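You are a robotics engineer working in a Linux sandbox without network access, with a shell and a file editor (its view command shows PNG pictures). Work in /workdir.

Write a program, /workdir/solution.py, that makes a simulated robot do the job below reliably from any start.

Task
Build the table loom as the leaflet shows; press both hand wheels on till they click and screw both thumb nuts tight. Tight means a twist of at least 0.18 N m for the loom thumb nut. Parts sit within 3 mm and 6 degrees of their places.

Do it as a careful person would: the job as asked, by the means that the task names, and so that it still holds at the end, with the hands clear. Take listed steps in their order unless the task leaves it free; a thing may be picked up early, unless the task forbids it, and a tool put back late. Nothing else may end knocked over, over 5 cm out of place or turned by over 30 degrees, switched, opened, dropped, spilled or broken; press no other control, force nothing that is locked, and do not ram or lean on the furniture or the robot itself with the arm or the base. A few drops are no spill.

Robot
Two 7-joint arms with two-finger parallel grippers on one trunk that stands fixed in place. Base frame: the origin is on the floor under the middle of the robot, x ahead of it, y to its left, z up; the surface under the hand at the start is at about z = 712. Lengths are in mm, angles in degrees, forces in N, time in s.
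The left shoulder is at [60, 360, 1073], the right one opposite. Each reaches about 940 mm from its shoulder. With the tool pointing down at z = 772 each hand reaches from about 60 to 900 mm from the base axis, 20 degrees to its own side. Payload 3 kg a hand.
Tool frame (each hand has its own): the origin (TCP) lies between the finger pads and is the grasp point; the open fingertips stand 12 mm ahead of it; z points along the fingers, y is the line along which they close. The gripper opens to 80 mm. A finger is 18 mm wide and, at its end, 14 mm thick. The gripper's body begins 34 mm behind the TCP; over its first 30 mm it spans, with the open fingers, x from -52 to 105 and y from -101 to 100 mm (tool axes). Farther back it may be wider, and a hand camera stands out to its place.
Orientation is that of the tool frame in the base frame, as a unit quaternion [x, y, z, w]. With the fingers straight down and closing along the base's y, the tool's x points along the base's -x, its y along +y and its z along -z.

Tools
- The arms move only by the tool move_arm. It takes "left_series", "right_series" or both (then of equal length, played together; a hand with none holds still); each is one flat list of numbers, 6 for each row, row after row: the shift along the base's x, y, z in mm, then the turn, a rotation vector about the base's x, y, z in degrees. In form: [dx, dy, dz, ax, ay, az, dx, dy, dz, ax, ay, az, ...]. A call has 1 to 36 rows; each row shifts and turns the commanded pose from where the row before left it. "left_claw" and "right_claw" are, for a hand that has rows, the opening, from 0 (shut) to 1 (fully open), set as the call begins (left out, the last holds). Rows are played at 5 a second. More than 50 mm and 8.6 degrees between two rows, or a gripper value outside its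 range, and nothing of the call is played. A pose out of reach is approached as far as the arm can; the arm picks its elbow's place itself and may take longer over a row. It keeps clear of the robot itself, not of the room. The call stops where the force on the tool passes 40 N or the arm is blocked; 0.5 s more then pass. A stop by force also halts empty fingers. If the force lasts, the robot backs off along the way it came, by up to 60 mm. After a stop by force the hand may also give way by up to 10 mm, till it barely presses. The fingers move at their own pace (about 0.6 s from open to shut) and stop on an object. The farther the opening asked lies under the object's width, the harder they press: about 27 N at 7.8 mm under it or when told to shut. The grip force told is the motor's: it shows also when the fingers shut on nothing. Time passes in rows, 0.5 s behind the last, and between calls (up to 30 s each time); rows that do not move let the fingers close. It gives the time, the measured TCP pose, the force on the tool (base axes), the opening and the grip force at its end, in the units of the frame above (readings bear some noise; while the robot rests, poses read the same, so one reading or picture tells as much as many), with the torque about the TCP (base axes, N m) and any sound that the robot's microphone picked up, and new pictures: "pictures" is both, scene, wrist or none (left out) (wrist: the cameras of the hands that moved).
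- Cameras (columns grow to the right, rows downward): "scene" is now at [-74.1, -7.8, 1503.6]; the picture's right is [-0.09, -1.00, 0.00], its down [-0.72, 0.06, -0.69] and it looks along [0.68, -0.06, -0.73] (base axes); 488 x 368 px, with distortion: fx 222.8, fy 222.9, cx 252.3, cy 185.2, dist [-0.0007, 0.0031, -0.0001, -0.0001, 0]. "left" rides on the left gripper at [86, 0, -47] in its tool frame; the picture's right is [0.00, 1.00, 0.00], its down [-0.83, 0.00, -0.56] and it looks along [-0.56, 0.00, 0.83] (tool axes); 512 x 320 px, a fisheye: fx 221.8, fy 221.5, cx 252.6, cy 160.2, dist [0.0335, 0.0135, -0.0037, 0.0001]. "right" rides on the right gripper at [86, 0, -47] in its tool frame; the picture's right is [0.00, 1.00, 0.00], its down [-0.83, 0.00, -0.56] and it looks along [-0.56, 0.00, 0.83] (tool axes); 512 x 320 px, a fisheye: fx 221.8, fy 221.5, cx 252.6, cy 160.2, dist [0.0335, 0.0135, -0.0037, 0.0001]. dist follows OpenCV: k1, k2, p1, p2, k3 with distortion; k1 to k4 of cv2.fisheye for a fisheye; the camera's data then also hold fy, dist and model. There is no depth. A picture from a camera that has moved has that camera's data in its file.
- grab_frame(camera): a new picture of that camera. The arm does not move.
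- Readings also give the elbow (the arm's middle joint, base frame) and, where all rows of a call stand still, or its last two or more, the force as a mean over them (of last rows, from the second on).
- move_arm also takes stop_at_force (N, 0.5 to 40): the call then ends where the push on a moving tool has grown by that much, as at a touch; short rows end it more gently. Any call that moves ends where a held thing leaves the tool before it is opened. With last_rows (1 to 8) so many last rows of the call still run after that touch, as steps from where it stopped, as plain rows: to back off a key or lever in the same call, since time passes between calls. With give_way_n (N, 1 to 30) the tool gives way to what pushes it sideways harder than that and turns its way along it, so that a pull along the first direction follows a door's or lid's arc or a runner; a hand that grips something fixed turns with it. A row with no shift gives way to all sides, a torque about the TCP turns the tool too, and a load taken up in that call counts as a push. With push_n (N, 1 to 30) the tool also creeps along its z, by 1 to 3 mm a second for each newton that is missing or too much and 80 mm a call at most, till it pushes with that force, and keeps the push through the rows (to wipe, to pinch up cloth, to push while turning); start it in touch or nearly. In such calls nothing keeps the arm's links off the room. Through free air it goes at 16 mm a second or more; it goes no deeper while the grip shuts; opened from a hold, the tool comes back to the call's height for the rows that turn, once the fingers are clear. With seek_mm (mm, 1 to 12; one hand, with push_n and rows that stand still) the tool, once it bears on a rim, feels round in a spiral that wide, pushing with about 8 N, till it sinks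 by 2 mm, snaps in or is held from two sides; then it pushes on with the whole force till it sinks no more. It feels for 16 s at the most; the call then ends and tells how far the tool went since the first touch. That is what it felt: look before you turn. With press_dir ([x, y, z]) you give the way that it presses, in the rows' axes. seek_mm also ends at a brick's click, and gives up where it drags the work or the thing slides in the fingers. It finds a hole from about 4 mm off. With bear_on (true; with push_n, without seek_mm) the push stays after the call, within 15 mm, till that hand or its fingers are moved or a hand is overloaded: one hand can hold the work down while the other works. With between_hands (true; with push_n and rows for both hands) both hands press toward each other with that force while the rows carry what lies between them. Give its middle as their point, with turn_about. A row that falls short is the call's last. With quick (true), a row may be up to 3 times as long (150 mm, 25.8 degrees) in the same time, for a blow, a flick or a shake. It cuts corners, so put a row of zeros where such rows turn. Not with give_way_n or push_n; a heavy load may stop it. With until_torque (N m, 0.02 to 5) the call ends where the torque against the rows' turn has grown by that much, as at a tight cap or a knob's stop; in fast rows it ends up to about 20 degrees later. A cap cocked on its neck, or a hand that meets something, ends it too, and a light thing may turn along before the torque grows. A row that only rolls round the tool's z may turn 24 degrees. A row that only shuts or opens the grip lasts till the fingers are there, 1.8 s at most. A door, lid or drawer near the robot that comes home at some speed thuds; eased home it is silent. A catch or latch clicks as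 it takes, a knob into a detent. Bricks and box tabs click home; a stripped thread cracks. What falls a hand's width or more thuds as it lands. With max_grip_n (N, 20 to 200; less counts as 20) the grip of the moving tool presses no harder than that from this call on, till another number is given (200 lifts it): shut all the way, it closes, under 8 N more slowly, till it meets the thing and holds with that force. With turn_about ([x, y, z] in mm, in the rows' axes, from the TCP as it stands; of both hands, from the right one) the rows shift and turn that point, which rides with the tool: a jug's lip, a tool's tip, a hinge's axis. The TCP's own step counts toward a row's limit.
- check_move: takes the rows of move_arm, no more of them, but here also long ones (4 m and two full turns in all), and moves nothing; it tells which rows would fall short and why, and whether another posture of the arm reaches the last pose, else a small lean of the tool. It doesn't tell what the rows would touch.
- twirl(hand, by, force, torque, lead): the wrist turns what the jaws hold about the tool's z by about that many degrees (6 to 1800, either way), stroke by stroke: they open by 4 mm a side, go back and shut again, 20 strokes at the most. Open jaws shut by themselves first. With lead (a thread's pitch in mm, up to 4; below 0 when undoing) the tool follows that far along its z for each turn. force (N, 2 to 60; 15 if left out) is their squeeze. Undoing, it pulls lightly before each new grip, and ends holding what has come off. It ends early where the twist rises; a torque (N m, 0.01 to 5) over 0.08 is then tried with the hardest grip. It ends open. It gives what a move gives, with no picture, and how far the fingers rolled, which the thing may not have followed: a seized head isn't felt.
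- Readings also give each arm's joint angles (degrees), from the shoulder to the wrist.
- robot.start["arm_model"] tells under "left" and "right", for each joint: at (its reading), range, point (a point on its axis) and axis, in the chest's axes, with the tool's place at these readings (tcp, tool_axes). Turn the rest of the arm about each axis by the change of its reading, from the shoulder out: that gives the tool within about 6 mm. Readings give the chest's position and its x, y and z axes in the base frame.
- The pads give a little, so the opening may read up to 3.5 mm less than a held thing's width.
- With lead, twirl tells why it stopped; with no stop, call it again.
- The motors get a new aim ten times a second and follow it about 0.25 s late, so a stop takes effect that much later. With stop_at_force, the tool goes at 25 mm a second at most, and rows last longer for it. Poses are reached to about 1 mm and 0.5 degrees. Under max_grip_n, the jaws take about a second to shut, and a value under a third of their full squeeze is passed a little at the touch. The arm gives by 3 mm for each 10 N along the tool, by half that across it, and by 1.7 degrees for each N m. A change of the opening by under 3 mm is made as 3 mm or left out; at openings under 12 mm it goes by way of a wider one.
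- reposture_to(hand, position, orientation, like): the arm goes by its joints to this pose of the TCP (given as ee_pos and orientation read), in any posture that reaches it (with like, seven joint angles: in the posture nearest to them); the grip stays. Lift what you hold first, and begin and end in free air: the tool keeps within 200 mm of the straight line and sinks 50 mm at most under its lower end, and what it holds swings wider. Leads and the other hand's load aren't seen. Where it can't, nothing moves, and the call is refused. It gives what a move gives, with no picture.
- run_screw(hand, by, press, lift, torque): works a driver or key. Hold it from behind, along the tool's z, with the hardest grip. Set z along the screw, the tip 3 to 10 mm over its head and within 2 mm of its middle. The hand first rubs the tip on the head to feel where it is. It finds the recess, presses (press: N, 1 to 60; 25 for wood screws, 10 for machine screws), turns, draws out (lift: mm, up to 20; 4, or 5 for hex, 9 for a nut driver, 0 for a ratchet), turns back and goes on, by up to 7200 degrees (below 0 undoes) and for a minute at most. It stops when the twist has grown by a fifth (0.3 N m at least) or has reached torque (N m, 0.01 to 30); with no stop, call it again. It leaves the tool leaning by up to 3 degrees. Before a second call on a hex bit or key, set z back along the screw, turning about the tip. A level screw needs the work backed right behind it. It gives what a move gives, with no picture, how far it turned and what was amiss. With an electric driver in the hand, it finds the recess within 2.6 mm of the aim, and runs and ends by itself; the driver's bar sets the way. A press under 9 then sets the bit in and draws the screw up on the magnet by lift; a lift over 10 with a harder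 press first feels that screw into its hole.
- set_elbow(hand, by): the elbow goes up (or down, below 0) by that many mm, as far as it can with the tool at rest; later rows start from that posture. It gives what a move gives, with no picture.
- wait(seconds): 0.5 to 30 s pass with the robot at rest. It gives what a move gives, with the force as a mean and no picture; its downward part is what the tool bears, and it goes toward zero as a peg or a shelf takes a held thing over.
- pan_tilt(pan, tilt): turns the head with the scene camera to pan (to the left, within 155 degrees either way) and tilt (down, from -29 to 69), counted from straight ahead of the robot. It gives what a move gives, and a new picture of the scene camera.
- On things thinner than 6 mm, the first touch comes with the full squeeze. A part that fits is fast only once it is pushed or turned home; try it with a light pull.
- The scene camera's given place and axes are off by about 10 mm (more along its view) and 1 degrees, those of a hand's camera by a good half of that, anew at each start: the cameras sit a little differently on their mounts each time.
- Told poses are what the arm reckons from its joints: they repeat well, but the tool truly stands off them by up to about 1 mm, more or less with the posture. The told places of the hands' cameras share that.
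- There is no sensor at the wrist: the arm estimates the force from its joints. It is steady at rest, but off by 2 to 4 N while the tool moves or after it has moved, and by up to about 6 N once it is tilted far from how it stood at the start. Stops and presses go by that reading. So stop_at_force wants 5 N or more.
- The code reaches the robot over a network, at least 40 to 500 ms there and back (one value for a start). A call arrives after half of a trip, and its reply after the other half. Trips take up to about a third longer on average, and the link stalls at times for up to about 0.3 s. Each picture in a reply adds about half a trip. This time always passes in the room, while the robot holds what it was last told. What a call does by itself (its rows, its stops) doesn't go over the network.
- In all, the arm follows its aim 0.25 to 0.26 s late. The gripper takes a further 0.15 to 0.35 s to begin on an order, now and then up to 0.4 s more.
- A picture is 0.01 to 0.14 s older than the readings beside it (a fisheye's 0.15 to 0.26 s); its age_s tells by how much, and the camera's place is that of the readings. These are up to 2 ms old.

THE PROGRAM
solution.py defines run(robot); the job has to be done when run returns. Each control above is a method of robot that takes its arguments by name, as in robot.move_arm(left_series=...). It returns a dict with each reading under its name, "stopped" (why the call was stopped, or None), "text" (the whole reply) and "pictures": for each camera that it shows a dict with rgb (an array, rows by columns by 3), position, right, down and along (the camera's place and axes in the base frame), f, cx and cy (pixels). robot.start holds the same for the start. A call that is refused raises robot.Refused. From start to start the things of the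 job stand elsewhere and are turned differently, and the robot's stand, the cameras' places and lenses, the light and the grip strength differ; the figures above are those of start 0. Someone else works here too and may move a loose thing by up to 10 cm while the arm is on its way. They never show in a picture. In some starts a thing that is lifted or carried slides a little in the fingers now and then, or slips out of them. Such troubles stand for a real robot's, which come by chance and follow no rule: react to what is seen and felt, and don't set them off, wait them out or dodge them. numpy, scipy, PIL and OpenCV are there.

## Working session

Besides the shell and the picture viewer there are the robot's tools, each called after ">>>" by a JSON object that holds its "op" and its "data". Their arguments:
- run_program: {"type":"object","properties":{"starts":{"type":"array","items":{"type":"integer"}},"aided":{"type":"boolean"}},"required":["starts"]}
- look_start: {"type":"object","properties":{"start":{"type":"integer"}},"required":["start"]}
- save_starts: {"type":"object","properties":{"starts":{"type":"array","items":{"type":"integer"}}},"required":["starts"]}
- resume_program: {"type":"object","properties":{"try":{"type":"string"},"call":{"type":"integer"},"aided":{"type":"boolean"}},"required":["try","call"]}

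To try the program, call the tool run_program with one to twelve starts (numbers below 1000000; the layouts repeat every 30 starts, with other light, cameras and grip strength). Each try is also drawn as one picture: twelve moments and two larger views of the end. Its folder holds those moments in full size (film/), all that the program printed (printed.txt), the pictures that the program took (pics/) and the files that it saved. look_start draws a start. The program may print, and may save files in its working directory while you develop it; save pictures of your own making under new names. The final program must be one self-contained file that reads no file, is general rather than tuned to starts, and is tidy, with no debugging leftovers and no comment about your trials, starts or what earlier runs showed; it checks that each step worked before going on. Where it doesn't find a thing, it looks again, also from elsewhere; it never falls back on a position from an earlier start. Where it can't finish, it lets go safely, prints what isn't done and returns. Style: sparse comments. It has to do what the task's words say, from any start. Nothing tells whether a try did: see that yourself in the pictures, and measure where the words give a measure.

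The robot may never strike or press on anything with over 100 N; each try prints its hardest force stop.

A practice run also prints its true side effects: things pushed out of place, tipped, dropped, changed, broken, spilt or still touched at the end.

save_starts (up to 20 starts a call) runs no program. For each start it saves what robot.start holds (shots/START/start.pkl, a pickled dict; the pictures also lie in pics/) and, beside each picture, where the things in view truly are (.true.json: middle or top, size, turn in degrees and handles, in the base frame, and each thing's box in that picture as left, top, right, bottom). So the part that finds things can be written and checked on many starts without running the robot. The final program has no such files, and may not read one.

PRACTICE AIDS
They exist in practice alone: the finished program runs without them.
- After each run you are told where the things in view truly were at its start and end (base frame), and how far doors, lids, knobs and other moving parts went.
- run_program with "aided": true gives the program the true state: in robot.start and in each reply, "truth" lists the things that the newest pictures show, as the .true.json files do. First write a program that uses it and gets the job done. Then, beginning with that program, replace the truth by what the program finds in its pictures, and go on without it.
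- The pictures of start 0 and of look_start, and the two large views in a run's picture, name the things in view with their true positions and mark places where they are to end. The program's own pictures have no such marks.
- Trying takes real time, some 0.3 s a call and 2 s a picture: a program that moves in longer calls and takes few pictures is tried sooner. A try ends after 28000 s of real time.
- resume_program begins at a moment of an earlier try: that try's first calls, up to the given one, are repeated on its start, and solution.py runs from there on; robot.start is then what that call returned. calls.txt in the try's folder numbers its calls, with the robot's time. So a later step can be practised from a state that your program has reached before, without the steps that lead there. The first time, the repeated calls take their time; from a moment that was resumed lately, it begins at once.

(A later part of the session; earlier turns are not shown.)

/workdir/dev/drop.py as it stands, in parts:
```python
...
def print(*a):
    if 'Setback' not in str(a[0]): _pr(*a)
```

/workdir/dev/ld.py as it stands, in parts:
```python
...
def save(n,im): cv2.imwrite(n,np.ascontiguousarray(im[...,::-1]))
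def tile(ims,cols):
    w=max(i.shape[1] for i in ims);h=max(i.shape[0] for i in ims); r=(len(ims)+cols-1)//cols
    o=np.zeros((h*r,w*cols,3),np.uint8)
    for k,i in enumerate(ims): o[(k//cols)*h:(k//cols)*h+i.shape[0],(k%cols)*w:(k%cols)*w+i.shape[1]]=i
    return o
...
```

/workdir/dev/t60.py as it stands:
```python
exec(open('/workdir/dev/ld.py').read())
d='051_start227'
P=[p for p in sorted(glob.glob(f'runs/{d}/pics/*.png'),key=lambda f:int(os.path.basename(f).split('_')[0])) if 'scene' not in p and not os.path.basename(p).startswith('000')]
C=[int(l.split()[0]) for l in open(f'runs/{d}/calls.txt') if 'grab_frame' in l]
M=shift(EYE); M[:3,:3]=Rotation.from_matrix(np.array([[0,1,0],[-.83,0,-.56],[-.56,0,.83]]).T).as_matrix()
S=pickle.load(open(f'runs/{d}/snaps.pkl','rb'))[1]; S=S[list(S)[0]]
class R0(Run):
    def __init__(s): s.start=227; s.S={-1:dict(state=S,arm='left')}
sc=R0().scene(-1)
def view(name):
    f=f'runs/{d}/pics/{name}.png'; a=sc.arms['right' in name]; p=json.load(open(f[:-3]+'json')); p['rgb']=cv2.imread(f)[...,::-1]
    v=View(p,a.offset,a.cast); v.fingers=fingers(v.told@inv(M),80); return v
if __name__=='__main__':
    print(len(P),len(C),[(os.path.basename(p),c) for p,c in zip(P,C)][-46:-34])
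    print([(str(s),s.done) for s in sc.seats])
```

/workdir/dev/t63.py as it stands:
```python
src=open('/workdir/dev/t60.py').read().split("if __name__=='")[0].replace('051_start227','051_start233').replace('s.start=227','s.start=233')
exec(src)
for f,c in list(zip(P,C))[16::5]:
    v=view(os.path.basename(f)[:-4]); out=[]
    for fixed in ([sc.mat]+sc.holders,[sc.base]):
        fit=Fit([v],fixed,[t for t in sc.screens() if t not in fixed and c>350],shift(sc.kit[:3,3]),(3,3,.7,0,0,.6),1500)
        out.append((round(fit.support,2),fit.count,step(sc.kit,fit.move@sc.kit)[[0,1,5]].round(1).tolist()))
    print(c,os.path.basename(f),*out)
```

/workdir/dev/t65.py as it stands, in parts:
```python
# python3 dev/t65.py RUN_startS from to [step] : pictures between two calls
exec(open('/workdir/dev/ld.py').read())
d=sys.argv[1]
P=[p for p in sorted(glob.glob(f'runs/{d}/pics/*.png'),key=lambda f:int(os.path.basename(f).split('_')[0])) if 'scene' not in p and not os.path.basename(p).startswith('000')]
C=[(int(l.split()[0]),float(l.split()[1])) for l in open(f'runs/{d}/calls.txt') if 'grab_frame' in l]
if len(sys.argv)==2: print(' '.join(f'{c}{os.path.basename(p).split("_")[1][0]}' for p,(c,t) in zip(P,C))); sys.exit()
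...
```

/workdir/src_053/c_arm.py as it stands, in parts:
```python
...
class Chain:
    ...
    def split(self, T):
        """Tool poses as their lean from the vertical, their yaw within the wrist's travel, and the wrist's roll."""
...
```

View /workdir/tmp/v.png

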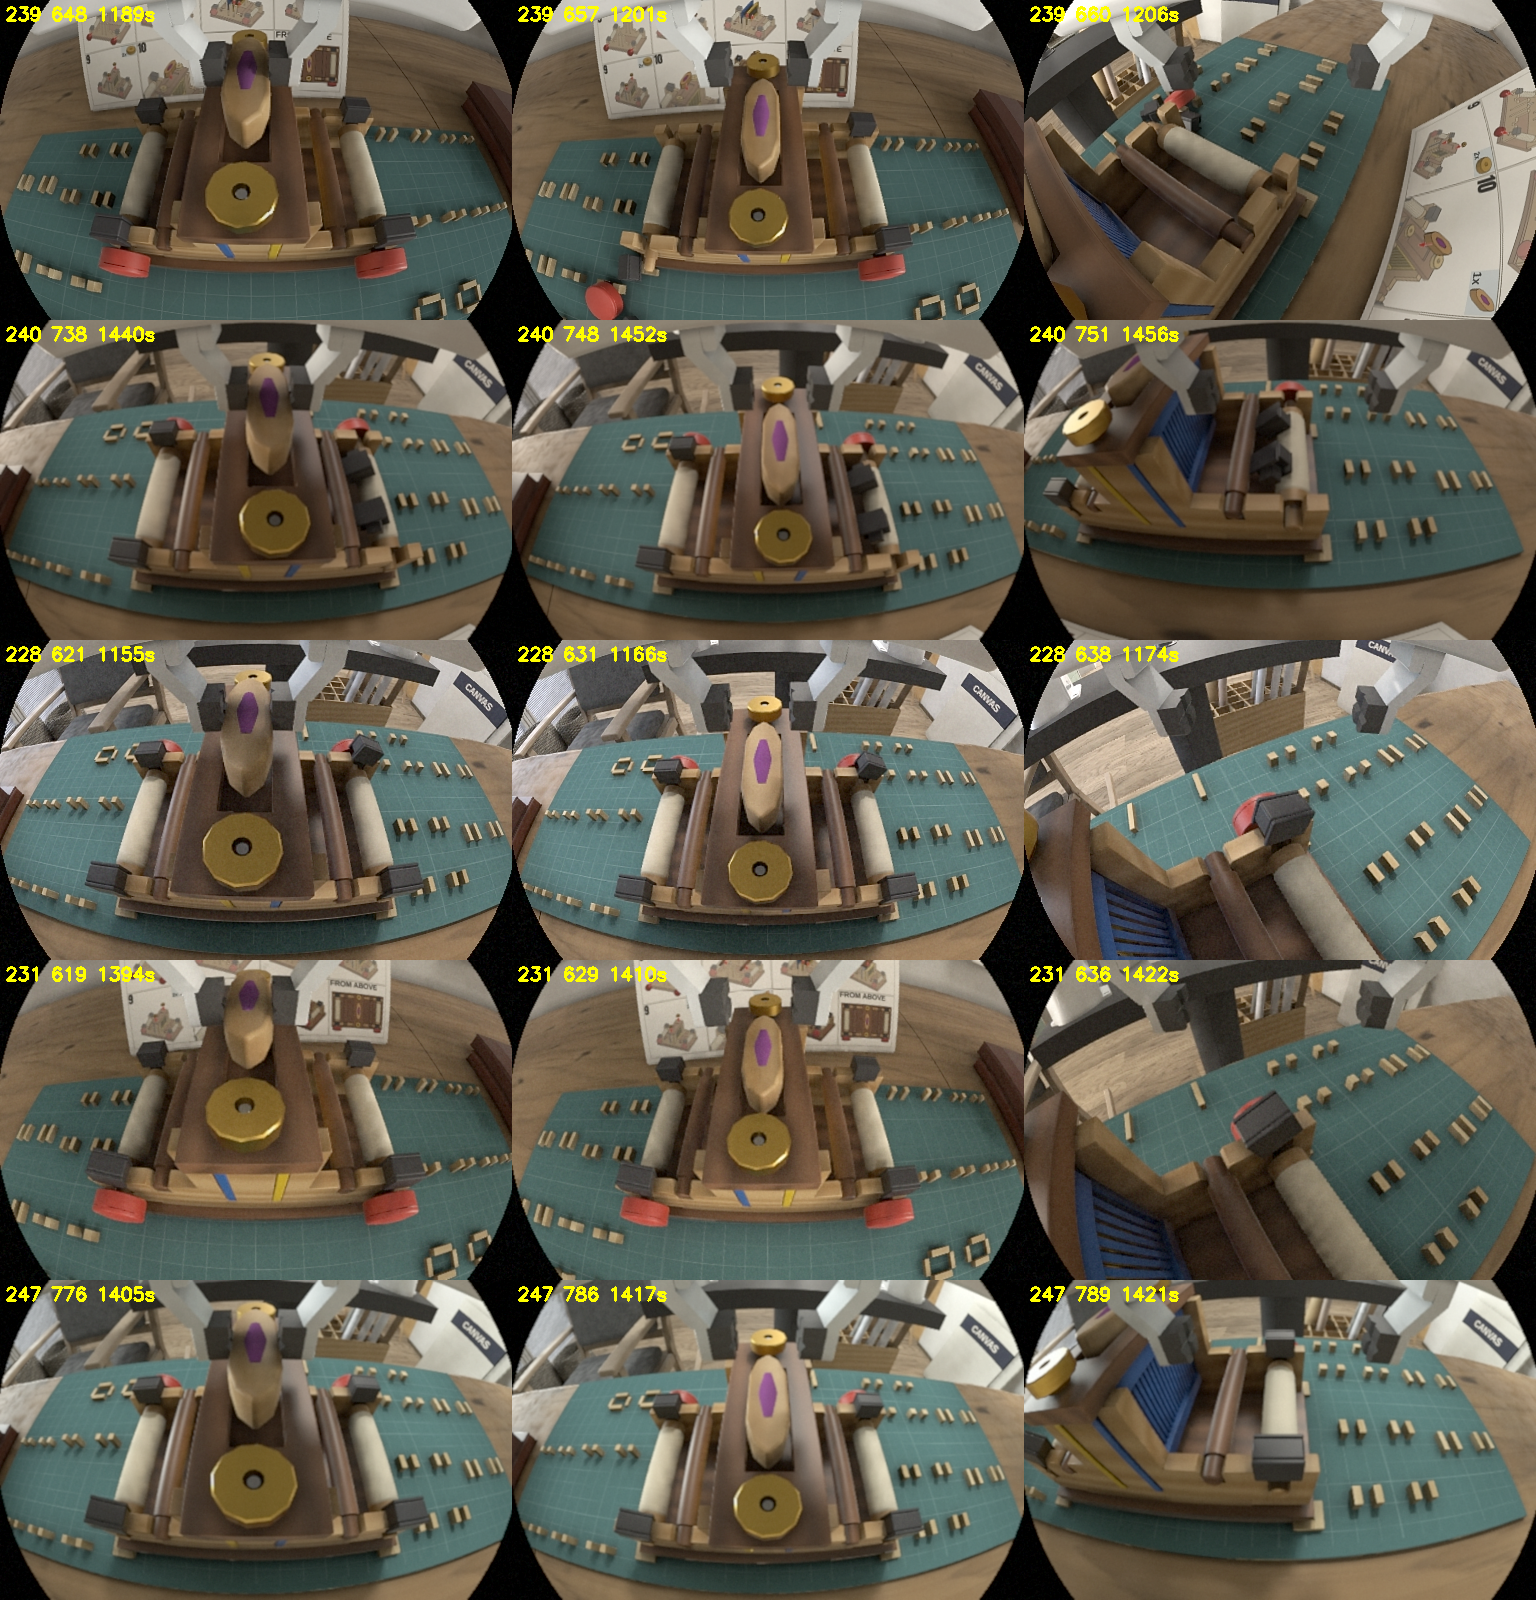

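```bash
cd /workdir && for r in 027 032 033 034 036 039 043 046 051 053; do n=0; m=0; l=""; for d in runs/${r}_start*; do f=$d/printed.txt; [ -f $f ] || continue; if grep -q "near nut\|loom is built" $f; then n=$((n+1)); k=$(sed -n '/near nut/,$p' $f | grep -c "key does not sit"); [ $k -gt 0 ] && l="$l ${d#*start}:$k"; fi; done; echo "$r finished nuts $n  key events $l"; done; cat dev/log.py | sed -n 1,140p
```

```text
027 finished nuts 8  key events 
032 finished nuts 12  key events 
033 finished nuts 1  key events 
034 finished nuts 12  key events 
036 finished nuts 12  key events  208:1
039 finished nuts 12  key events  216:2 220:1
043 finished nuts 12  key events  317:1 325:1
046 finished nuts 12  key events  327:2 330:1 333:1 334:1
051 finished nuts 12  key events  228:1 231:1
053 finished nuts 12  key events  239:2 240:2 247:1

# ================================================================ dev harness
import pickle, time, traceback
np.set_printoptions(precision=1,suppress=True,linewidth=200,sign=' ')
class D: n=0; cap=1300; watch=None; truth={}; now=[]; snaps=[]; B=None; depth=0; f=None; quiet=0; states={}
def log(*a):
    if D.f is None: D.f=open('log.txt','w')
    D.f.write('%4d %6.1f '%(D.n,D.B.link.state['time'] if D.B else 0)+' '*D.depth+' '.join(str(x) for x in a)+'\n'); D.f.flush()
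def f1(v): return '['+' '.join('%.1f'%x for x in np.ravel(v))+']'
def kitp(p): return f1(apply(inv(D.B.scene.kit),p))
def terr(th):
    nm={'wheel':'hand wheel'}.get(th.kind,th.kind)
    T=[t for t in D.now if nm in t['name']]
    if not T: return ''
    t=min(T,key=lambda t:norm(t['centre']-th.middle))
    return 'TRUE err'+f1(th.middle-t['centre'])+' yaw %.1f/%d tilt %.1f/%d'%(heading(th.pose[:3,0])%180,t['yaw']%180,angle(th.pose[:3,2],Z),t['tilt'])
_call=Link.call
def call(self,control,**k):
    D.n+=1
    if D.n>D.cap: print('CAP'); raise KeyboardInterrupt
    W=D.watch is not None and control=='move_arm' and 0.4<k.get('left_claw',k.get('right_claw',0))<0.45
    if W: k['pictures']='scene'
    r=_call(self,control,**k)
    if W:
        out=[]
        for t in r.get('truth') or []:
            c=np.array(t['centre'])-D.B.scene.kit[:3,3].round(); key=(t['name'].replace(' heddle','').split()[-1],c[0]>20,int(c[1]>40)-int(c[1]<-40)); o=D.watch.get(key,(c,t['tilt'])); D.watch[key]=o
            if 'nut' not in key[0] and (np.abs(c-o[0]).max()>1.5 or abs(t['tilt']-o[1])>3): out.append('%s%s t%d'%(key[0],c.astype(int).tolist(),t['tilt'])); D.watch[key]=c,t['tilt']
        h='left' if 'left_series' in k else 'right'
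        if out: log('watch','claw' if h+'_claw' in k else 'stroke' if 'until_torque' in k else 'move','w',r[h+'_width'],'F',f1(r[h+'_wrist_force']),*out)
    if control=='grab_frame': D.now=r.get('truth') or []
    extra=[l for l in r.get('text','').split('\n') if l and not l.startswith(('time','left_','right_','chest','head','left joint','right joint','stops so far','picture','truth'))]
    if control!='grab_frame':
        h=k.get('hand') or ('left' if 'left_series' in k else 'right')
        if extra or 'stop_at_force' in k or D.verbose:
            log('.',control,h[0],f1(r[h+'_ee_pos']),'F',f1(r[h+'_wrist_force']),'T',r[h+'_ft_torque'][2],'w',r[h+'_width'],' | '.join(extra).replace("the force on the tool changed by as much as was asked; the commanded pose now lies on the row's line, as far along as the tool got",'touch')[:260])
    return r
Link.call=call; D.verbose=False
def state():
    B=D.B; s=B.scene
    return dict(kit=s.kit,parts=[(t.kind,t.pose,t.sure,t.handled) for t in s.parts],room=[(t.kind,t.pose,t.shape.pieces) for t in s.room],
        seats=[(s.parts.index(x.part) if x.part else None,x.done,x.pose.copy()) for x in s.seats],lost=[(t.kind,t.pose) for t in s.lost],
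        arms=[(a.offset,a.cast,s.parts.index(a.load) if a.load else None,a.hold,a.pose,a.width) for a in B.arms])
def restore(B,S):
    s=B.scene; s.move_kit(S['kit']@inv(s.kit)); s.parts=[]
    for k,p,su,h in S['parts']: t=Thing(k,np.array(p)); t.sure=su; t.handled=h; s.parts.append(t)
    s.room=[Thing(k,p,Shape(pc,500 if k=='table' else 50)) for k,p,pc in S['room']]; s.lost=[Thing(*x) for x in S['lost']]
    for x,(i,d,p) in zip(s.seats,S['seats']): x.part=None if i is None else s.parts[i]; x.done=d; x.pose=p; x.fast=d and x.kind in('wheel','nut')
    for a,(o,c,l,h,_,w) in zip(B.arms,S['arms']): a.offset=o; a.cast=c; a.load=None if l is None else s.parts[l]; a.hold=a.first_hold=h; a.gripped=w
_snap=Arm.snap
def snap(self):
    v=_snap(self); v.n=D.n; D.snaps.append(dict(n=D.n,arm=self.name,truth=D.now,state=state())); return v
Arm.snap=snap
def show(x):
    if isinstance(x,Thing): return x.kind+kitp(x.middle)
    if isinstance(x,Arm): return x.name
    if isinstance(x,Move): return 'move'
    if isinstance(x,View): return 'v%d'%x.n
    if isinstance(x,np.ndarray): return f1(x[:3,3]) if x.shape==(4,4) else f1(x)
    if isinstance(x,list): return '('+','.join(show(y) for y in x[:4])+')'
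    if isinstance(x,float): return '%.2f'%x
    return str(x)
def wrap(cls,name,before=True,after=None,verbose=False):
    f=getattr(cls,name,None)
    if f is None: return
    def g(self,*a,**k):
        if before: log(name,*[show(x) for x in a],*(['%s=%s'%(q,show(x)) for q,x in k.items()]))
        D.depth+=1; v=D.verbose; D.verbose=v or verbose
        try: r=f(self,*a,**k)
        finally: D.depth-=1; D.verbose=v
        if after: log(name,'->',after(self,r,*a))
        return r
    setattr(cls,name,g)
def descr(sc,m,th,*a):
    if not m: return 'NONE'
    A=th.pose@m.reach; B=sc.kit@m.goal@m.hold; c=m.arm.chain
    return '%s c%.1f w%d o%d pick(l%d y%d m%d) put(l%d y%d m%d) hold%s %s'%(m.arm.name[0],m.cost,m.width,m.opening,leaning(A),c.split(A)[1],c.solve([A])[1][0],leaning(B),c.split(B)[1],c.solve([B])[1][0],f1(m.hold[:3,3]),m.seat or ('PASS' if m.handover else 'stage',m.goal[:3,3].round().tolist(),round(angle(m.goal[:3,2],Z))))
for n in 'survey search hand_over grasp put slide_heddles straighten carry review set_down jiggle slide'.split(): wrap(Builder,n)
wrap(Builder,'press',verbose=True); wrap(Builder,'tighten'); wrap(Builder,'screw',after=lambda s,r,a,seat,*x:seat.done,verbose=True)
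wrap(Builder,'inspect',after=lambda s,r,t,*a:show(t)+' up'+f1(t.pose[2,:3])+terr(t))
wrap(Builder,'lower',False,lambda s,r,a,g,e,x:str(r)+' miss'+f1(step(g,a.pose@inv(a.hold)))+('' if r else ' !!'))
wrap(Builder,'shows_seated',False,lambda s,r,*a:str(r[0])+('' if r[0] else ' !!'))
wrap(Builder,'thread',after=lambda s,r,*a:'caught !!' if r else 'free',before=False); wrap(Builder,'hook',after=lambda s,r,*a:'touched !!' if r else 'free',before=False)
_ti=Builder.tighten
def tighten(self,seat):
    D.watch={} if 'truth' in self.link.state else None
    try: return _ti(self,seat)
    finally: D.watch=None; log('turned',seat.turned)
Builder.tighten=tighten
_ms=Arm.misses
def misses(self,goal):
    r=_ms(self,goal)
    if r and norm(step(self.aim,goal))<1: log('!! misses',self.name,f1(step(goal,self.pose)),f1(self.reading('joint angles')))
    return r
Arm.misses=misses
wrap(Builder,'adopt',False,lambda s,r,f,l:str(r)+' '+' '.join('%.2f'%m+show(t) for m,t in sorted(f,key=lambda f:-f[0])[:4]))
_tu=tumbled
def tumbled(kind,spot,views,*a):
    D.quiet+=1
    try: r=_tu(kind,spot,views,*a)
    finally: D.quiet-=1
    m,t=max(r,key=lambda f:f[0]); log('tumbled',show(views),show(t),'mark %.2f'%m,'up',f1(t.pose[2,:3]),terr(t)); return r
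wrap(Scene,'plan',False,descr)
_un=Builder.unwind
def unwind(self,arm):
    q=arm.reading('joint angles'); p=arm.chain.solve([arm.pose])[0][0]
    if np.abs(q-p).max()>45 or arm.cramped: log('wound',arm.name,arm.cramped,q.round().tolist(),p.round().tolist())
    return _un(self,arm)
Builder.unwind=unwind
_g=Builder.gauge
def gauge(self,arm,near):
    D.quiet+=1; D.marks=[]; h=arm.hold
    try: r=_g(self,arm,near)
    finally: D.quiet-=1
    log('gauge',arm.load.kind,'v%d'%D.n,'marks',' '.join('%.2f'%m for m in D.marks),f1(step(inv(h),inv(arm.hold))),'' if r else 'MOVED','SLID'*bool(arm.slid),terr(arm.load.at(arm.pose@inv(arm.hold))))
    return r
Builder.gauge=gauge; D.marks=[]
_hi=home_in
def home_in(views,thing,others):
    D.quiet+=1
    try: r=_hi(views,thing,others)
    finally: D.quiet-=1
    if r[0]>.55: log('home_in',show(views),show(thing),show(r[1]),'mark %.2f'%r[0],terr(r[1]))
    return r
_adv=Builder.advance
def advance(self,seat):
    log('=====',seat,'cpu %.0f'%time.process_time()); D.states[D.n]=state()
    if STOP and STOP in str(seat): raise KeyboardInterrupt
    return _adv(self,seat)
Builder.advance=advance
_tr=Trouble.__init__
def tinit(self,*a): _tr(self,*a); log('!! TROUBLE',*a)
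Trouble.__init__=tinit
_track=track
def track(views,thing,others,spread,tries=400,frame=None):
    r=_track(views,thing,others,spread,tries,frame)
    D.marks.append(r[1])
    if not D.quiet:
        F=shift(thing.middle) if frame is None else frame
        log('track',thing.kind,show(views),'mark %.2f'%r[1],f1(step(np.eye(4),inv(F)@r[0].pose@inv(thing.pose)@F)),terr(r[0]))
```

```bash
cd /workdir && for d in 043_start317 043_start325; do echo == $d; grep -n "watch" runs/$d/log.txt | cut -c1-200 | head -12; done; echo; grep -c watch runs/043_start*/log.txt | tr '\n' ' '; grep -h watch runs/043_start*/log.txt | awk '{$1="";$2="";print}' | cut -c1-150 | head -40
```

```text
== 043_start317
== 043_start325

runs/043_start314/log.txt:0 runs/043_start315/log.txt:0 runs/043_start316/log.txt:0 runs/043_start317/log.txt:0 runs/043_start318/log.txt:1 runs/043_start319/log.txt:0 runs/043_start320/log.txt:0 runs/043_start321/log.txt:1 runs/043_start322/log.txt:0 runs/043_start323/log.txt:0 runs/043_start324/log.txt:0 runs/043_start325/log.txt:0   watch claw w 33.7 F [0.2 0.0 0.2] key[58, 99, 49] t0
  watch claw w 33.5 F [-0.8 0.9 0.4] key[-58, -100, 49] t0
```

```bash
cd /workdir && export OMP_NUM_THREADS=1 OPENBLAS_NUM_THREADS=1 && python3 - <<'E'
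exec(open('/workdir/dev/ld.py').read())
ims=[]
for d,N in (('053_start240',(540,615,641,722)),('051_start228',(434,507,532,604)),('051_start231',(438,510,534,606)),('053_start247',(797,801,813,817))):
    P=[p for p in sorted(glob.glob(f'runs/{d}/pics/*.png'),key=lambda f:int(os.path.basename(f).split('_')[0])) if 'scene' not in p and not os.path.basename(p).startswith('000')]
    C=[(int(l.split()[0]),float(l.split()[1])) for l in open(f'runs/{d}/calls.txt') if 'grab_frame' in l]
    for p,(c,t) in zip(P,C):
        if c in N:
            im=np.ascontiguousarray((255*(cv2.imread(p)[::-1,::-1,::-1]/255.)**.75).astype(np.uint8)[:,40:-40]); cv2.putText(im,f'{d[-3:]} {c} {t:.0f}s',(5,20),0,.6,(255,255,0),2); ims.append(im)
save('tmp/v.png',tile(ims,4))
E
```

```text
(no output)
```

View /workdir/tmp/v.png

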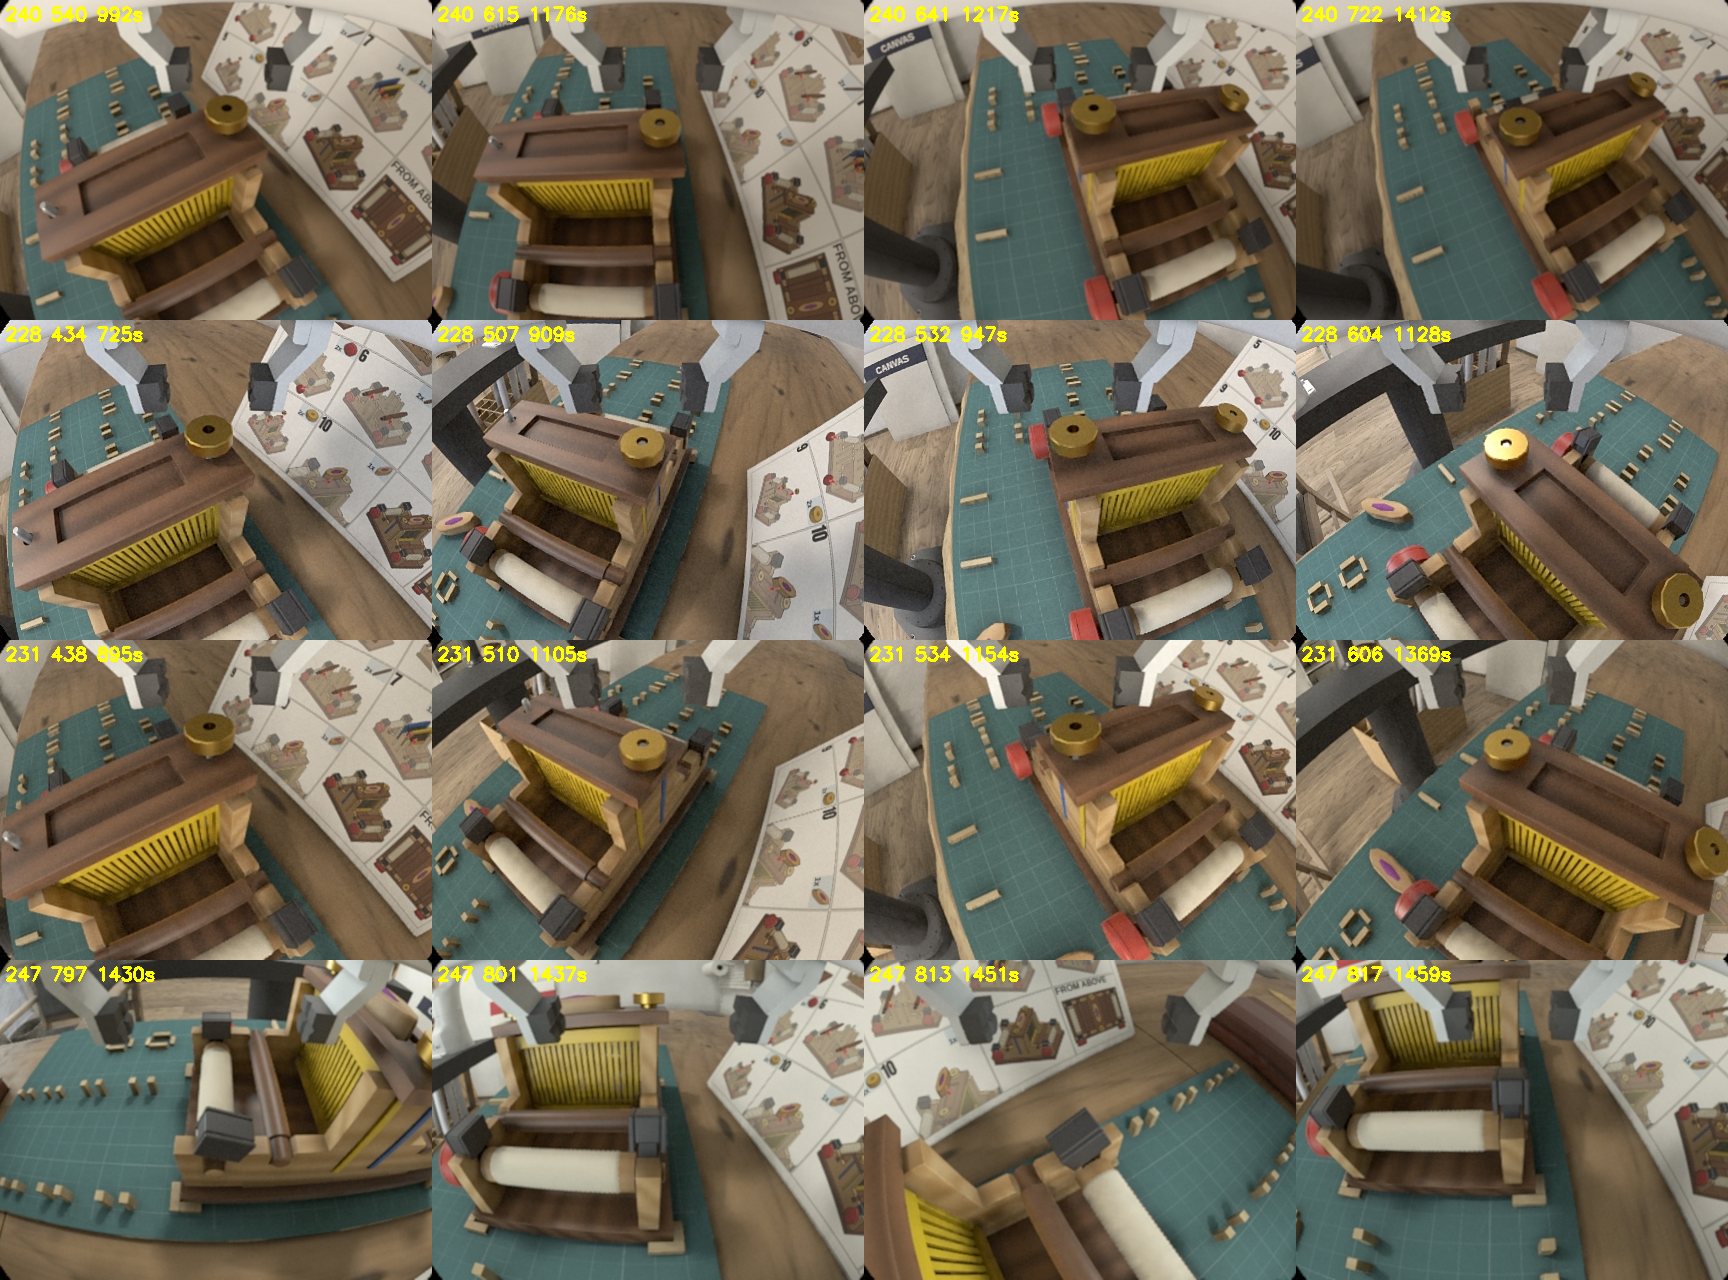

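```bash
cd /workdir && export OMP_NUM_THREADS=1 OPENBLAS_NUM_THREADS=1 && cat > dev/t66.py <<'E'
import glob,pickle,re,sys,numpy as np
for d in sorted(glob.glob('/workdir/runs/0*_start*')):
    r=int(d.split('/')[-1][:3])
    if r<int(sys.argv[1]): continue
    try: S=pickle.load(open(d+'/snaps.pkl','rb'))[0]; L=open(d+'/log.txt').read().split('\n')
    except Exception: continue
    stage=[(int(l.split()[0]),l.split('===== ')[1].split(' cpu')[0]) for l in L if '=====' in l]
    at=lambda n:([s for k,s in stage if k<n] or ['?'])[-1]
    ok={}
    for s in S:
        k=s['state']['kit'][:3,3]
        for t in s['truth']:
            if 'key' not in t['name']: continue
            c=np.array(t['centre'])-k
            if abs(abs(c[0])-60)<14 and abs(abs(c[1])-100)<14 and c[2]>45:
                key=(int(np.sign(c[0])),int(np.sign(c[1]))); done=s['state']['seats'][4+(key[0]<0)+2*(key[1]<0)][1]
                good=t['tilt']<5 and c[2]<52.5
                if good and done: ok[key]=s['n']
                elif not good and key in ok: print(d[14:],key,'ok',ok[key],at(ok[key]),'-> bad',s['n'],at(s['n']),c.round(),t['tilt']); del ok[key]
E
python3 dev/t66.py 20
```

```text
020_start10 (-1, 1) ok 160 far left key -> bad 173 far left key [-48.  98.  50.] 85
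020_start10 (-1, -1) ok 398 far left key -> bad 404 far left key [-60. -97.  55.] 21
020_start17 (1, 1) ok 376 yellow heddle -> bad 383 yellow heddle [ 67. 100.  51.] 8
020_start17 (1, -1) ok 376 yellow heddle -> bad 383 yellow heddle [  67. -100.   51.] 8
024_start64 (1, -1) ok 457 far nut -> bad 683 far nut [ 60. -97.  55.] 22
024_start65 (-1, 1) ok 182 far left key -> bad 186 far left key [-60.  96.  54.] 20
024_start66 (1, -1) ok 518 far nut -> bad 866 far nut [  60. -104.   54.] 16
024_start69 (1, 1) ok 507 far nut -> bad 756 far nut [ 60. 102.  52.] 17
024_start71 (-1, -1) ok 332 far left key -> bad 334 far left key [-59. -99.  53.] 0
024_start71 (1, 1) ok 403 left wheel -> bad 405 left wheel [ 60. 101.  53.] 0
024_start71 (-1, 1) ok 403 left wheel -> bad 405 left wheel [-60. 100.  53.] 0
024_start71 (-1, -1) ok 403 left wheel -> bad 405 left wheel [ -59. -100.   53.] 0
024_start71 (1, -1) ok 403 left wheel -> bad 405 left wheel [  61. -100.   53.] 0
024_start74 (1, 1) ok 956 far nut -> bad 1169 far nut [60. 96. 53.] 18
024_start75 (-1, 1) ok 869 near nut -> bad 1119 near nut [-61. 103.  53.] 22
027_start120 (1, -1) ok 482 yellow heddle -> bad 484 yellow heddle [  67. -100.   50.] 7
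027_start120 (1, 1) ok 482 yellow heddle -> bad 484 yellow heddle [ 67. 101.  50.] 7
027_start120 (-1, -1) ok 500 yellow heddle -> bad 505 yellow heddle [-64. -99.  50.] 5
027_start120 (-1, 1) ok 500 yellow heddle -> bad 505 yellow heddle [-64. 101.  50.] 5
027_start120 (-1, -1) ok 522 bar -> bad 526 bar [-66. -99.  49.] 6
027_start120 (-1, 1) ok 522 bar -> bad 526 bar [-66. 101.  49.] 6
027_start123 (1, -1) ok 595 near nut -> bad 805 near nut [ 59. -89.  56.] 2
027_start123 (-1, 1) ok 595 near nut -> bad 805 near nut [-66. 112.  55.] 129
027_start130 (-1, -1) ok 516 far nut -> bad 606 far nut [ -64. -100.   51.] 25
027_start130 (1, 1) ok 516 far nut -> bad 805 far left key [59. 99. 89.] 2
027_start134 (1, 1) ok 398 right wheel -> bad 402 right wheel [67. 99. 49.] 7
027_start134 (1, -1) ok 398 right wheel -> bad 402 right wheel [  66. -101.   49.] 7
027_start134 (1, 1) ok 573 far nut -> bad 956 far left key [59. 99. 90.] 0
027_start135 (1, -1) ok 432 far nut -> bad 505 far nut [ 64. -93.  49.] 81
032_start150 (1, -1) ok 637 left wheel -> bad 640 left wheel [  69. -101.   50.] 8
032_start153 (1, 1) ok 489 far nut -> bad 494 far nut [ 60. 104.  55.] 20
032_start154 (1, -1) ok 283 right wheel -> bad 288 right wheel [ 59. -97.  54.] 17
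032_start174 (1, -1) ok 457 far nut -> bad 529 far nut [  59. -103.   54.] 21
034_start177 (1, -1) ok 597 near nut -> bad 672 near nut [  59. -104.   58.] 71
034_start189 (1, -1) ok 558 far nut -> bad 631 far nut [  59. -103.   54.] 17
034_start194 (1, 1) ok 546 far nut -> bad 551 far nut [ 59. 103.  56.] 20
038_start1 (1, -1) ok 655 far nut -> bad 727 far nut [ 55. -95.  51.] 54
038_start6 (-1, 1) ok 306 left wheel -> bad 335 right wheel [-55.  97.  53.] 16
040_start215 (1, -1) ok 520 far nut -> bad 594 far nut [  59. -102.   55.] 17
043_start317 (-1, -1) ok 478 near nut -> bad 896 near nut [ -60. -102.   54.] 22
043_start325 (1, -1) ok 486 far nut -> bad 901 far nut [ 60. -99.  55.] 21
046_start327 (1, -1) ok 510 far nut -> bad 906 far right key [  61. -100.   90.] 0
046_start328 (1, -1) ok 438 far nut -> bad 511 far nut [  59. -103.   53.] 16
046_start333 (1, -1) ok 502 far nut -> bad 790 far right key [  60. -100.   88.] 0
046_start334 (-1, 1) ok 732 shuttle -> bad 913 near left key [-61. 101.  89.] 1
046_start336 (1, -1) ok 465 far nut -> bad 537 far nut [  61. -105.   54.] 18
```

```bash
cd /workdir && W=170 ./L 032_start153 486 496 | cut -c1-190; echo; W=170 ./L 034_start194 544 552 | cut -c1-190; echo;  W=170 ./L 032_start154 281 289 | cut -c1-190; echo; W=170 ./L 034_start189 558 580 | cut -c1-150
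```

```text
487 gauge nut v487 marks 1.60 1.54 1.60 [-0.2 0.1 -0.1 0 0.3 0]   TRUE err[154.5 366.1 164.5] yaw 90.3/38 tilt 0.4/0
489 gauge nut v489 marks 1.56 1.48 1.55 [-0.4 -0.3 -0.2 0.1 0.1 0]   TRUE err[157.0 365.7 145.2] yaw 89.8/38 tilt 0.2/0
491 . r [777.1 -109.9 867.3] F [-0.1 -1.2 -0.3] w 23.4 touch
491 lower -> True miss[0.5 0 0.1 0.1 0 -0.2]
494 track nut (v494) mark 1.68 [0.2 0.3 0 0.4 1.2 0] TRUE err[156.8 366.2 133.7] yaw 89.8/38 tilt 1.2/0
494 track nut (v494) mark 1.70 [0 0.4 0.2 0.6 2.0 -0.4] TRUE err[156.5 366.3 134.0] yaw 89.4/38 tilt 2.1/0
494 shows_seated -> True
494 ===== far nut
494 tighten far nut
496 track nut (v496) mark 1.68 [0.2 0.5 -0.1 -0.4 0.2 0] TRUE err[156.7 366.8 133.7] yaw 89.7/38 tilt 0.4/0

544 gauge nut v544 marks 1.45 1.58 1.58 [-0.2 0.5 2.8 -0.1 0.3 0]   TRUE err[1.1 -0.5 0.3] yaw 0.2/87 tilt 0.3/0
546 gauge nut v546 marks 1.63 1.57 1.63 [-0.3 0.1 -0.2 0 0.1 0]   TRUE err[0.7 0.8 0.1] yaw 179.6/87 tilt 0/1
548 . r [777.8 -109.4 868.1] F [-1.2 0.3 1.2] w 23.3 touch
548 lower -> True miss[0.6 0.5 0.2 0 0 0.1]
551 track nut (v551) mark 1.66 [0.2 0.3 0 -0.3 1.2 0] TRUE err[1.2 0.5 0.5] yaw 0/87 tilt 1.2/0
551 track nut (v551) mark 1.68 [0.4 0.4 -0.3 -0.3 1.7 -0.5] TRUE err[1.5 0.6 0.2] yaw 179.6/87 tilt 1.6/0
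551 shows_seated -> True
551 ===== far nut
551 tighten far nut

281 gauge wheel v281 marks 2.22 2.16 2.31 [0.2 0.1 1.0 0 0.9 0]   TRUE err[-20.1 -199.9 19.6] yaw 0.2/90 tilt 15.2/90
283 gauge wheel v283 marks 2.11 2.03 2.07 [-0.1 -0.2 -0.2 0 0.8 0]   TRUE err[-20.5 -200.7 0.7] yaw 179.9/90 tilt 15.0/90
285 . r [635.1 -311.6 768.7] F [1.1 -0.1 1.0] w 38.4 
285 lower -> True miss[3.0 0.2 0.3 -0.2 0 -0.1]
288 track wheel (v288) mark 2.32 [1.3 0.5 0.1 0.1 -0.2 0] TRUE err[-2.2 -200.0 1.0] yaw 179.7/90 tilt 15.1/90
288 track wheel (v288) mark 2.28 [2.0 0.4 -0.2 -1.7 3.0 -0.6] TRUE err[-1.5 -200.0 0.7] yaw 179.0/90 tilt 13.6/90
288 shows_seated -> True
288 ===== right wheel
288 press right wheel
289 . r [603.1 -312.3 873.0] F [-0.3 0 -3.4] w 45.2 

558 track nut (v558) mark 1.57 [0.4 -0.2 -0.4 -0.5 0.2 0] TRUE err[151.8 339.0 133.5] yaw 90.3/89 tilt 0.5/0
560 . r [779.4 -108.6 861.6] F [-0.3 -0.2 -2.0] w 38.2 
560 screw right far nut [778.8 -109.0 861.9]
561 . r [779.3 -108.3 861.5] F [0.1 -0.5 -2.4] w 38.2 
562 . r [779.5 -109.1 861.5] F [-1.0 -3.5 -1.7] w 25.5 
563 . r [778.9 -108.9 861.0] F [-0.6 -1.0 -1.2] w 25.5 
564 . r [779.2 -108.9 861.1] F [-0.4 1.1 -1.7] w 34.3 
565 . r [778.7 -108.7 861.3] F [-0.6 0.2 -1.0] w 34.3 
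566 . r [778.7 -109.1 861.4] F [-0.9 -0.1 -2.3] w 23.9 
567 . r [778.8 -109.2 860.9] F [-0.6 -4.3 -2.3] w 23.9 
568 . r [778.7 -108.8 861.2] F [-1.5 -0.8 -1.6] w 33.8 
569 . r [778.5 -108.5 861.1] F [0 -0.7 0.1] w 33.8 
570 . r [778.6 -108.8 861.1] F [-0.6 -2.3 -1.7] w 23.9 
571 . r [779.1 -109.3 860.9] F [-1.5 -4.2 -1.2] w 23.9 
572 . r [779.1 -108.8 861.2] F [-1.0 0.1 -1.0] w 33.8 
573 . r [778.9 -108.5 860.9] F [-0.6 0.9 -1.4] w 33.8 
574 . r [778.9 -108.9 860.9] F [-0.3 -0.3 -0.4] w 23.9 
575 . r [778.6 -109.0 861.7] F [-0.4 -0.3 -2.6] w 23.9 
576 . r [778.7 -109.0 861.2] F [0.4 0.3 -0.7] w 33.8 
577 . r [779.2 -108.9 862.0] F [0 -1.0 -1.0] w 33.8 
578 . r [779.1 -109.2 861.7] F [-1.8 -0.8 -0.4] w 23.7 
579 . r [778.8 -109.1 861.2] F [-0.4 -0.1 -0.6] w 23.7 
580 . r [778.8 -109.1 861.2] F [0.1 -0.8 -0.8] w 33.8 
```

```bash
cd /workdir && for d in runs/046_start3*; do n=$(grep -c watch $d/log.txt); [ $n -gt 0 ] && echo == $d && grep watch $d/log.txt | cut -c1-170 | head -5; done; export OMP_NUM_THREADS=1; python3 dev/fake.py 053_start239 700 18 >/dev/null; sed -i 's/051_start233/053_start239/; s/s.start=233/s.start=239/; s/\[16::5\]/[75:125:3]/' dev/t63.py; python3 dev/t63.py
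```

```text
== runs/046_start326
 534  976.0   watch claw w 33.7 F [0.1 -0.5 -0.4] blue[1, 15, 58] t0
 597 1108.9   watch claw w 33.7 F [0.2 -1.1 0.0] beam[-7, 100, 29] t90 wheel[-81, 100, 29] t90
 601 1118.6   watch claw w 33.7 F [-0.6 -0.1 1.7] key[-61, 101, 50] t0
 635 1179.9   watch claw w 34.6 F [0.4 0.7 1.2] key[58, -100, 50] t0
== runs/046_start327
 548 1149.2   watch claw w 33.9 F [-1.8 -2.2 2.0] key[-60, -96, 55] t20
 552 1162.5   watch claw w 33.6 F [-2.7 0.0 2.8] rod[1, 62, 41] t90 blue[1, 16, 58] t0 yellow[1, -16, 58] t0
 556 1175.7   watch claw w 33.6 F [-1.2 -1.0 0.6] rod[1, -62, 41] t90
 572 1201.5   watch claw w 34.6 F [-1.4 1.4 0.0] side[58, 0, 55] t0 side[-62, 2, 55] t0 beam[-7, 102, 29] t90 blue[-1, 17, 58] t0 beam[-12, -98, 29] t90 rod[-4, -60, 41] 
 584 1220.2   watch claw w 34.6 F [-0.3 -1.0 1.3] rod[-1, 63, 41] t90 key[-19, -78, 46] t90
== runs/046_start328
 476  940.2   watch claw w 33.8 F [-0.5 -1.4 2.3] rod[-2, 61, 40] t90
 480  951.6   watch claw w 33.8 F [0.0 0.6 3.3] bar[2, 0, 105] t0
 484  962.8   watch claw w 33.8 F [-0.6 -0.7 1.3] beam[-9, 99, 28] t90 beam[-9, -100, 28] t90 bar[-1, -1, 105] t0 wheel[-83, 99, 28] t90
 502  989.5   watch claw w 33.4 F [0.4 0.4 1.0] key[60, -104, 54] t20
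 508 1002.0   watch claw w 33.8 F [0.0 -0.1 0.7] key[59, -103, 53] t16
== runs/046_start329
 589 1076.3   watch claw w 33.8 F [-2.5 0.2 0.9] key[-61, 99, 50] t0
 593 1084.8   watch claw w 33.8 F [-0.5 -0.5 0.3] beam[-9, 99, 29] t90 rod[-1, 61, 41] t90 blue[-1, 15, 58] t0 yellow[-1, -17, 58] t0 wheel[-83, 99, 29] t90
 645 1162.2   watch claw w 33.8 F [-0.5 1.2 0.6] key[58, 99, 50] t0 bar[-1, -1, 106] t0
== runs/046_start330
 561 1064.2   watch claw w 33.8 F [2.1 -1.6 -1.1] bar[0, 0, 106] t0
 573 1098.0   watch claw w 33.8 F [4.1 0.7 -1.1] wheel[-80, 98, 29] t90
 591 1123.3   watch claw w 33.8 F [3.3 -1.3 -2.2] beam[-8, -101, 29] t90
 596 1134.4   watch claw w 33.8 F [3.5 -0.3 -2.4] bar[1, -2, 106] t0
 658 1267.4   watch claw w 33.3 F [3.6 0.5 0.3] key[66, 48, 62] t180
== runs/046_start331
 507  880.4   watch claw w 33.5 F [-0.5 2.9 0.6] beam[-9, 99, 29] t90
 525  903.9   watch claw w 33.5 F [-3.1 2.5 1.3] wheel[-83, 99, 29] t90
== runs/046_start332
 522  890.3   watch claw w 33.7 F [0.9 1.0 3.8] bar[0, -2, 105] t0
 549  932.9   watch claw w 34.0 F [-0.5 -0.8 1.1] side[61, -3, 54] t0 beam[-7, 97, 28] t90 key[60, -103, 49] t0
 645 1115.4   watch claw w 34.4 F [-0.4 0.1 2.4] key[59, 99, 50] t0
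== runs/046_start333
 540 1000.4   watch claw w 34.2 F [-0.6 0.4 -0.1] rod[-2, 62, 41] t90 rod[-2, -62, 41] t90
 575 1060.3   watch claw w 34.7 F [-0.8 -1.3 -0.1] key[121, -116, -12] t90
 635 1187.2   watch claw w 33.5 F [0.5 -0.4 3.1] blue[-1, 15, 58] t0 key[-61, -101, 50] t0
 651 1228.8   watch claw w 34.6 F [-0.3 -0.9 0.5] key[-61, -99, 50] t0
 678 1264.5   watch claw w 34.4 F [0.5 -0.4 -0.2] beam[-9, -100, 29] t90 wheel[-81, 102, 29] t90
== runs/046_start334
 572  919.0   watch claw w 33.7 F [-0.2 -0.7 -1.3] bar[0, 2, 106] t0
 598  962.6   watch claw w 33.7 F [-1.5 -1.2 -0.5] blue[2, 17, 58] t0 beam[-8, -99, 29] t90 yellow[2, -15, 58] t0 key[62, 101, 50] t0
 608  977.8   watch claw w 33.7 F [-0.9 -2.6 -3.0] beam[-8, 101, 29] t90 wheel[-82, -99, 29] t90
== runs/046_start335
 600 1043.8   watch claw w 33.6 F [-0.2 0.2 -0.1] bar[0, -1, 106] t0
 618 1066.0   watch claw w 33.6 F [-2.4 0.3 1.0] key[-60, 99, 50] t0
 623 1075.6   watch claw w 34.8 F [-0.8 1.7 -0.4] key[-60, -101, 50] t0
== runs/046_start336
 529 1100.0   watch claw w 33.7 F [-2.3 -0.6 -1.3] key[60, -105, 54] t21
 622 1312.1   watch claw w 33.7 F [-0.9 0.9 -0.9] key[61, -101, 50] t0
353 396_right.png (0.33, 428, [-0.3, 0.3, 0.0]) (0.67, 90, [2.5, 0.1, 0.6])
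367 411_right.png (0.62, 457, [0.3, -0.2, -0.0]) (0.59, 103, [2.1, 0.0, 0.1])
382 426_left.png (0.55, 664, [0.6, 0.3, -0.0]) (1.01, 64, [2.8, -0.1, -0.5])
399 444_right.png (0.7, 610, [-0.0, 0.1, 0.0]) (0.55, 157, [1.6, -0.7, -0.1])
419 465_right.png (0.69, 663, [-0.1, 0.1, 0.0]) (0.97, 67, [1.7, 0.1, -0.2])
432 479_right.png (0.67, 672, [0.2, -0.4, 0.0]) (0.94, 66, [2.2, -0.0, -0.3])
443 490_right.png (0.77, 464, [0.5, -0.3, -0.1]) (0.81, 19, [1.4, -0.6, 0.1])
454 501_right.png (0.68, 610, [-0.2, -0.5, 0.0]) (0.0, 0, [1.3, -0.0, -0.0])
534 586_right.png (0.56, 550, [0.3, -0.9, -0.1]) (0.78, 164, [1.9, 0.3, -0.1])
541 593_right.png (0.71, 452, [-0.1, 0.6, 0.0]) (0.0, 1, [0.0, 0.0, 0.0])
554 607_right.png (0.7, 640, [0.0, -0.0, -0.0]) (0.66, 148, [1.4, -0.4, -0.1])
634 690_right.png (0.74, 489, [-0.0, -0.3, -0.0]) (0.74, 151, [1.4, -0.7, 0.0])
646 702_right.png (0.66, 696, [0.0, -0.5, 0.0]) (0.92, 66, [1.7, 0.2, -0.0])
660 716_right.png (0.71, 630, [0.2, -0.3, 0.0]) (0.61, 118, [1.2, 3.0, -0.1])
670 727_right.png (0.69, 645, [-0.2, -0.2, -0.1]) (0.63, 109, [1.0, -0.0, -0.1])
682 739_right.png (0.67, 624, [-0.4, -0.6, 0.0]) (0.0, 0, [1.1, 0.5, -0.3])
692 749_right.png (0.71, 777, [-0.1, -0.1, 0.0]) (0.43, 49, [0.6, -1.7, -0.0])
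```

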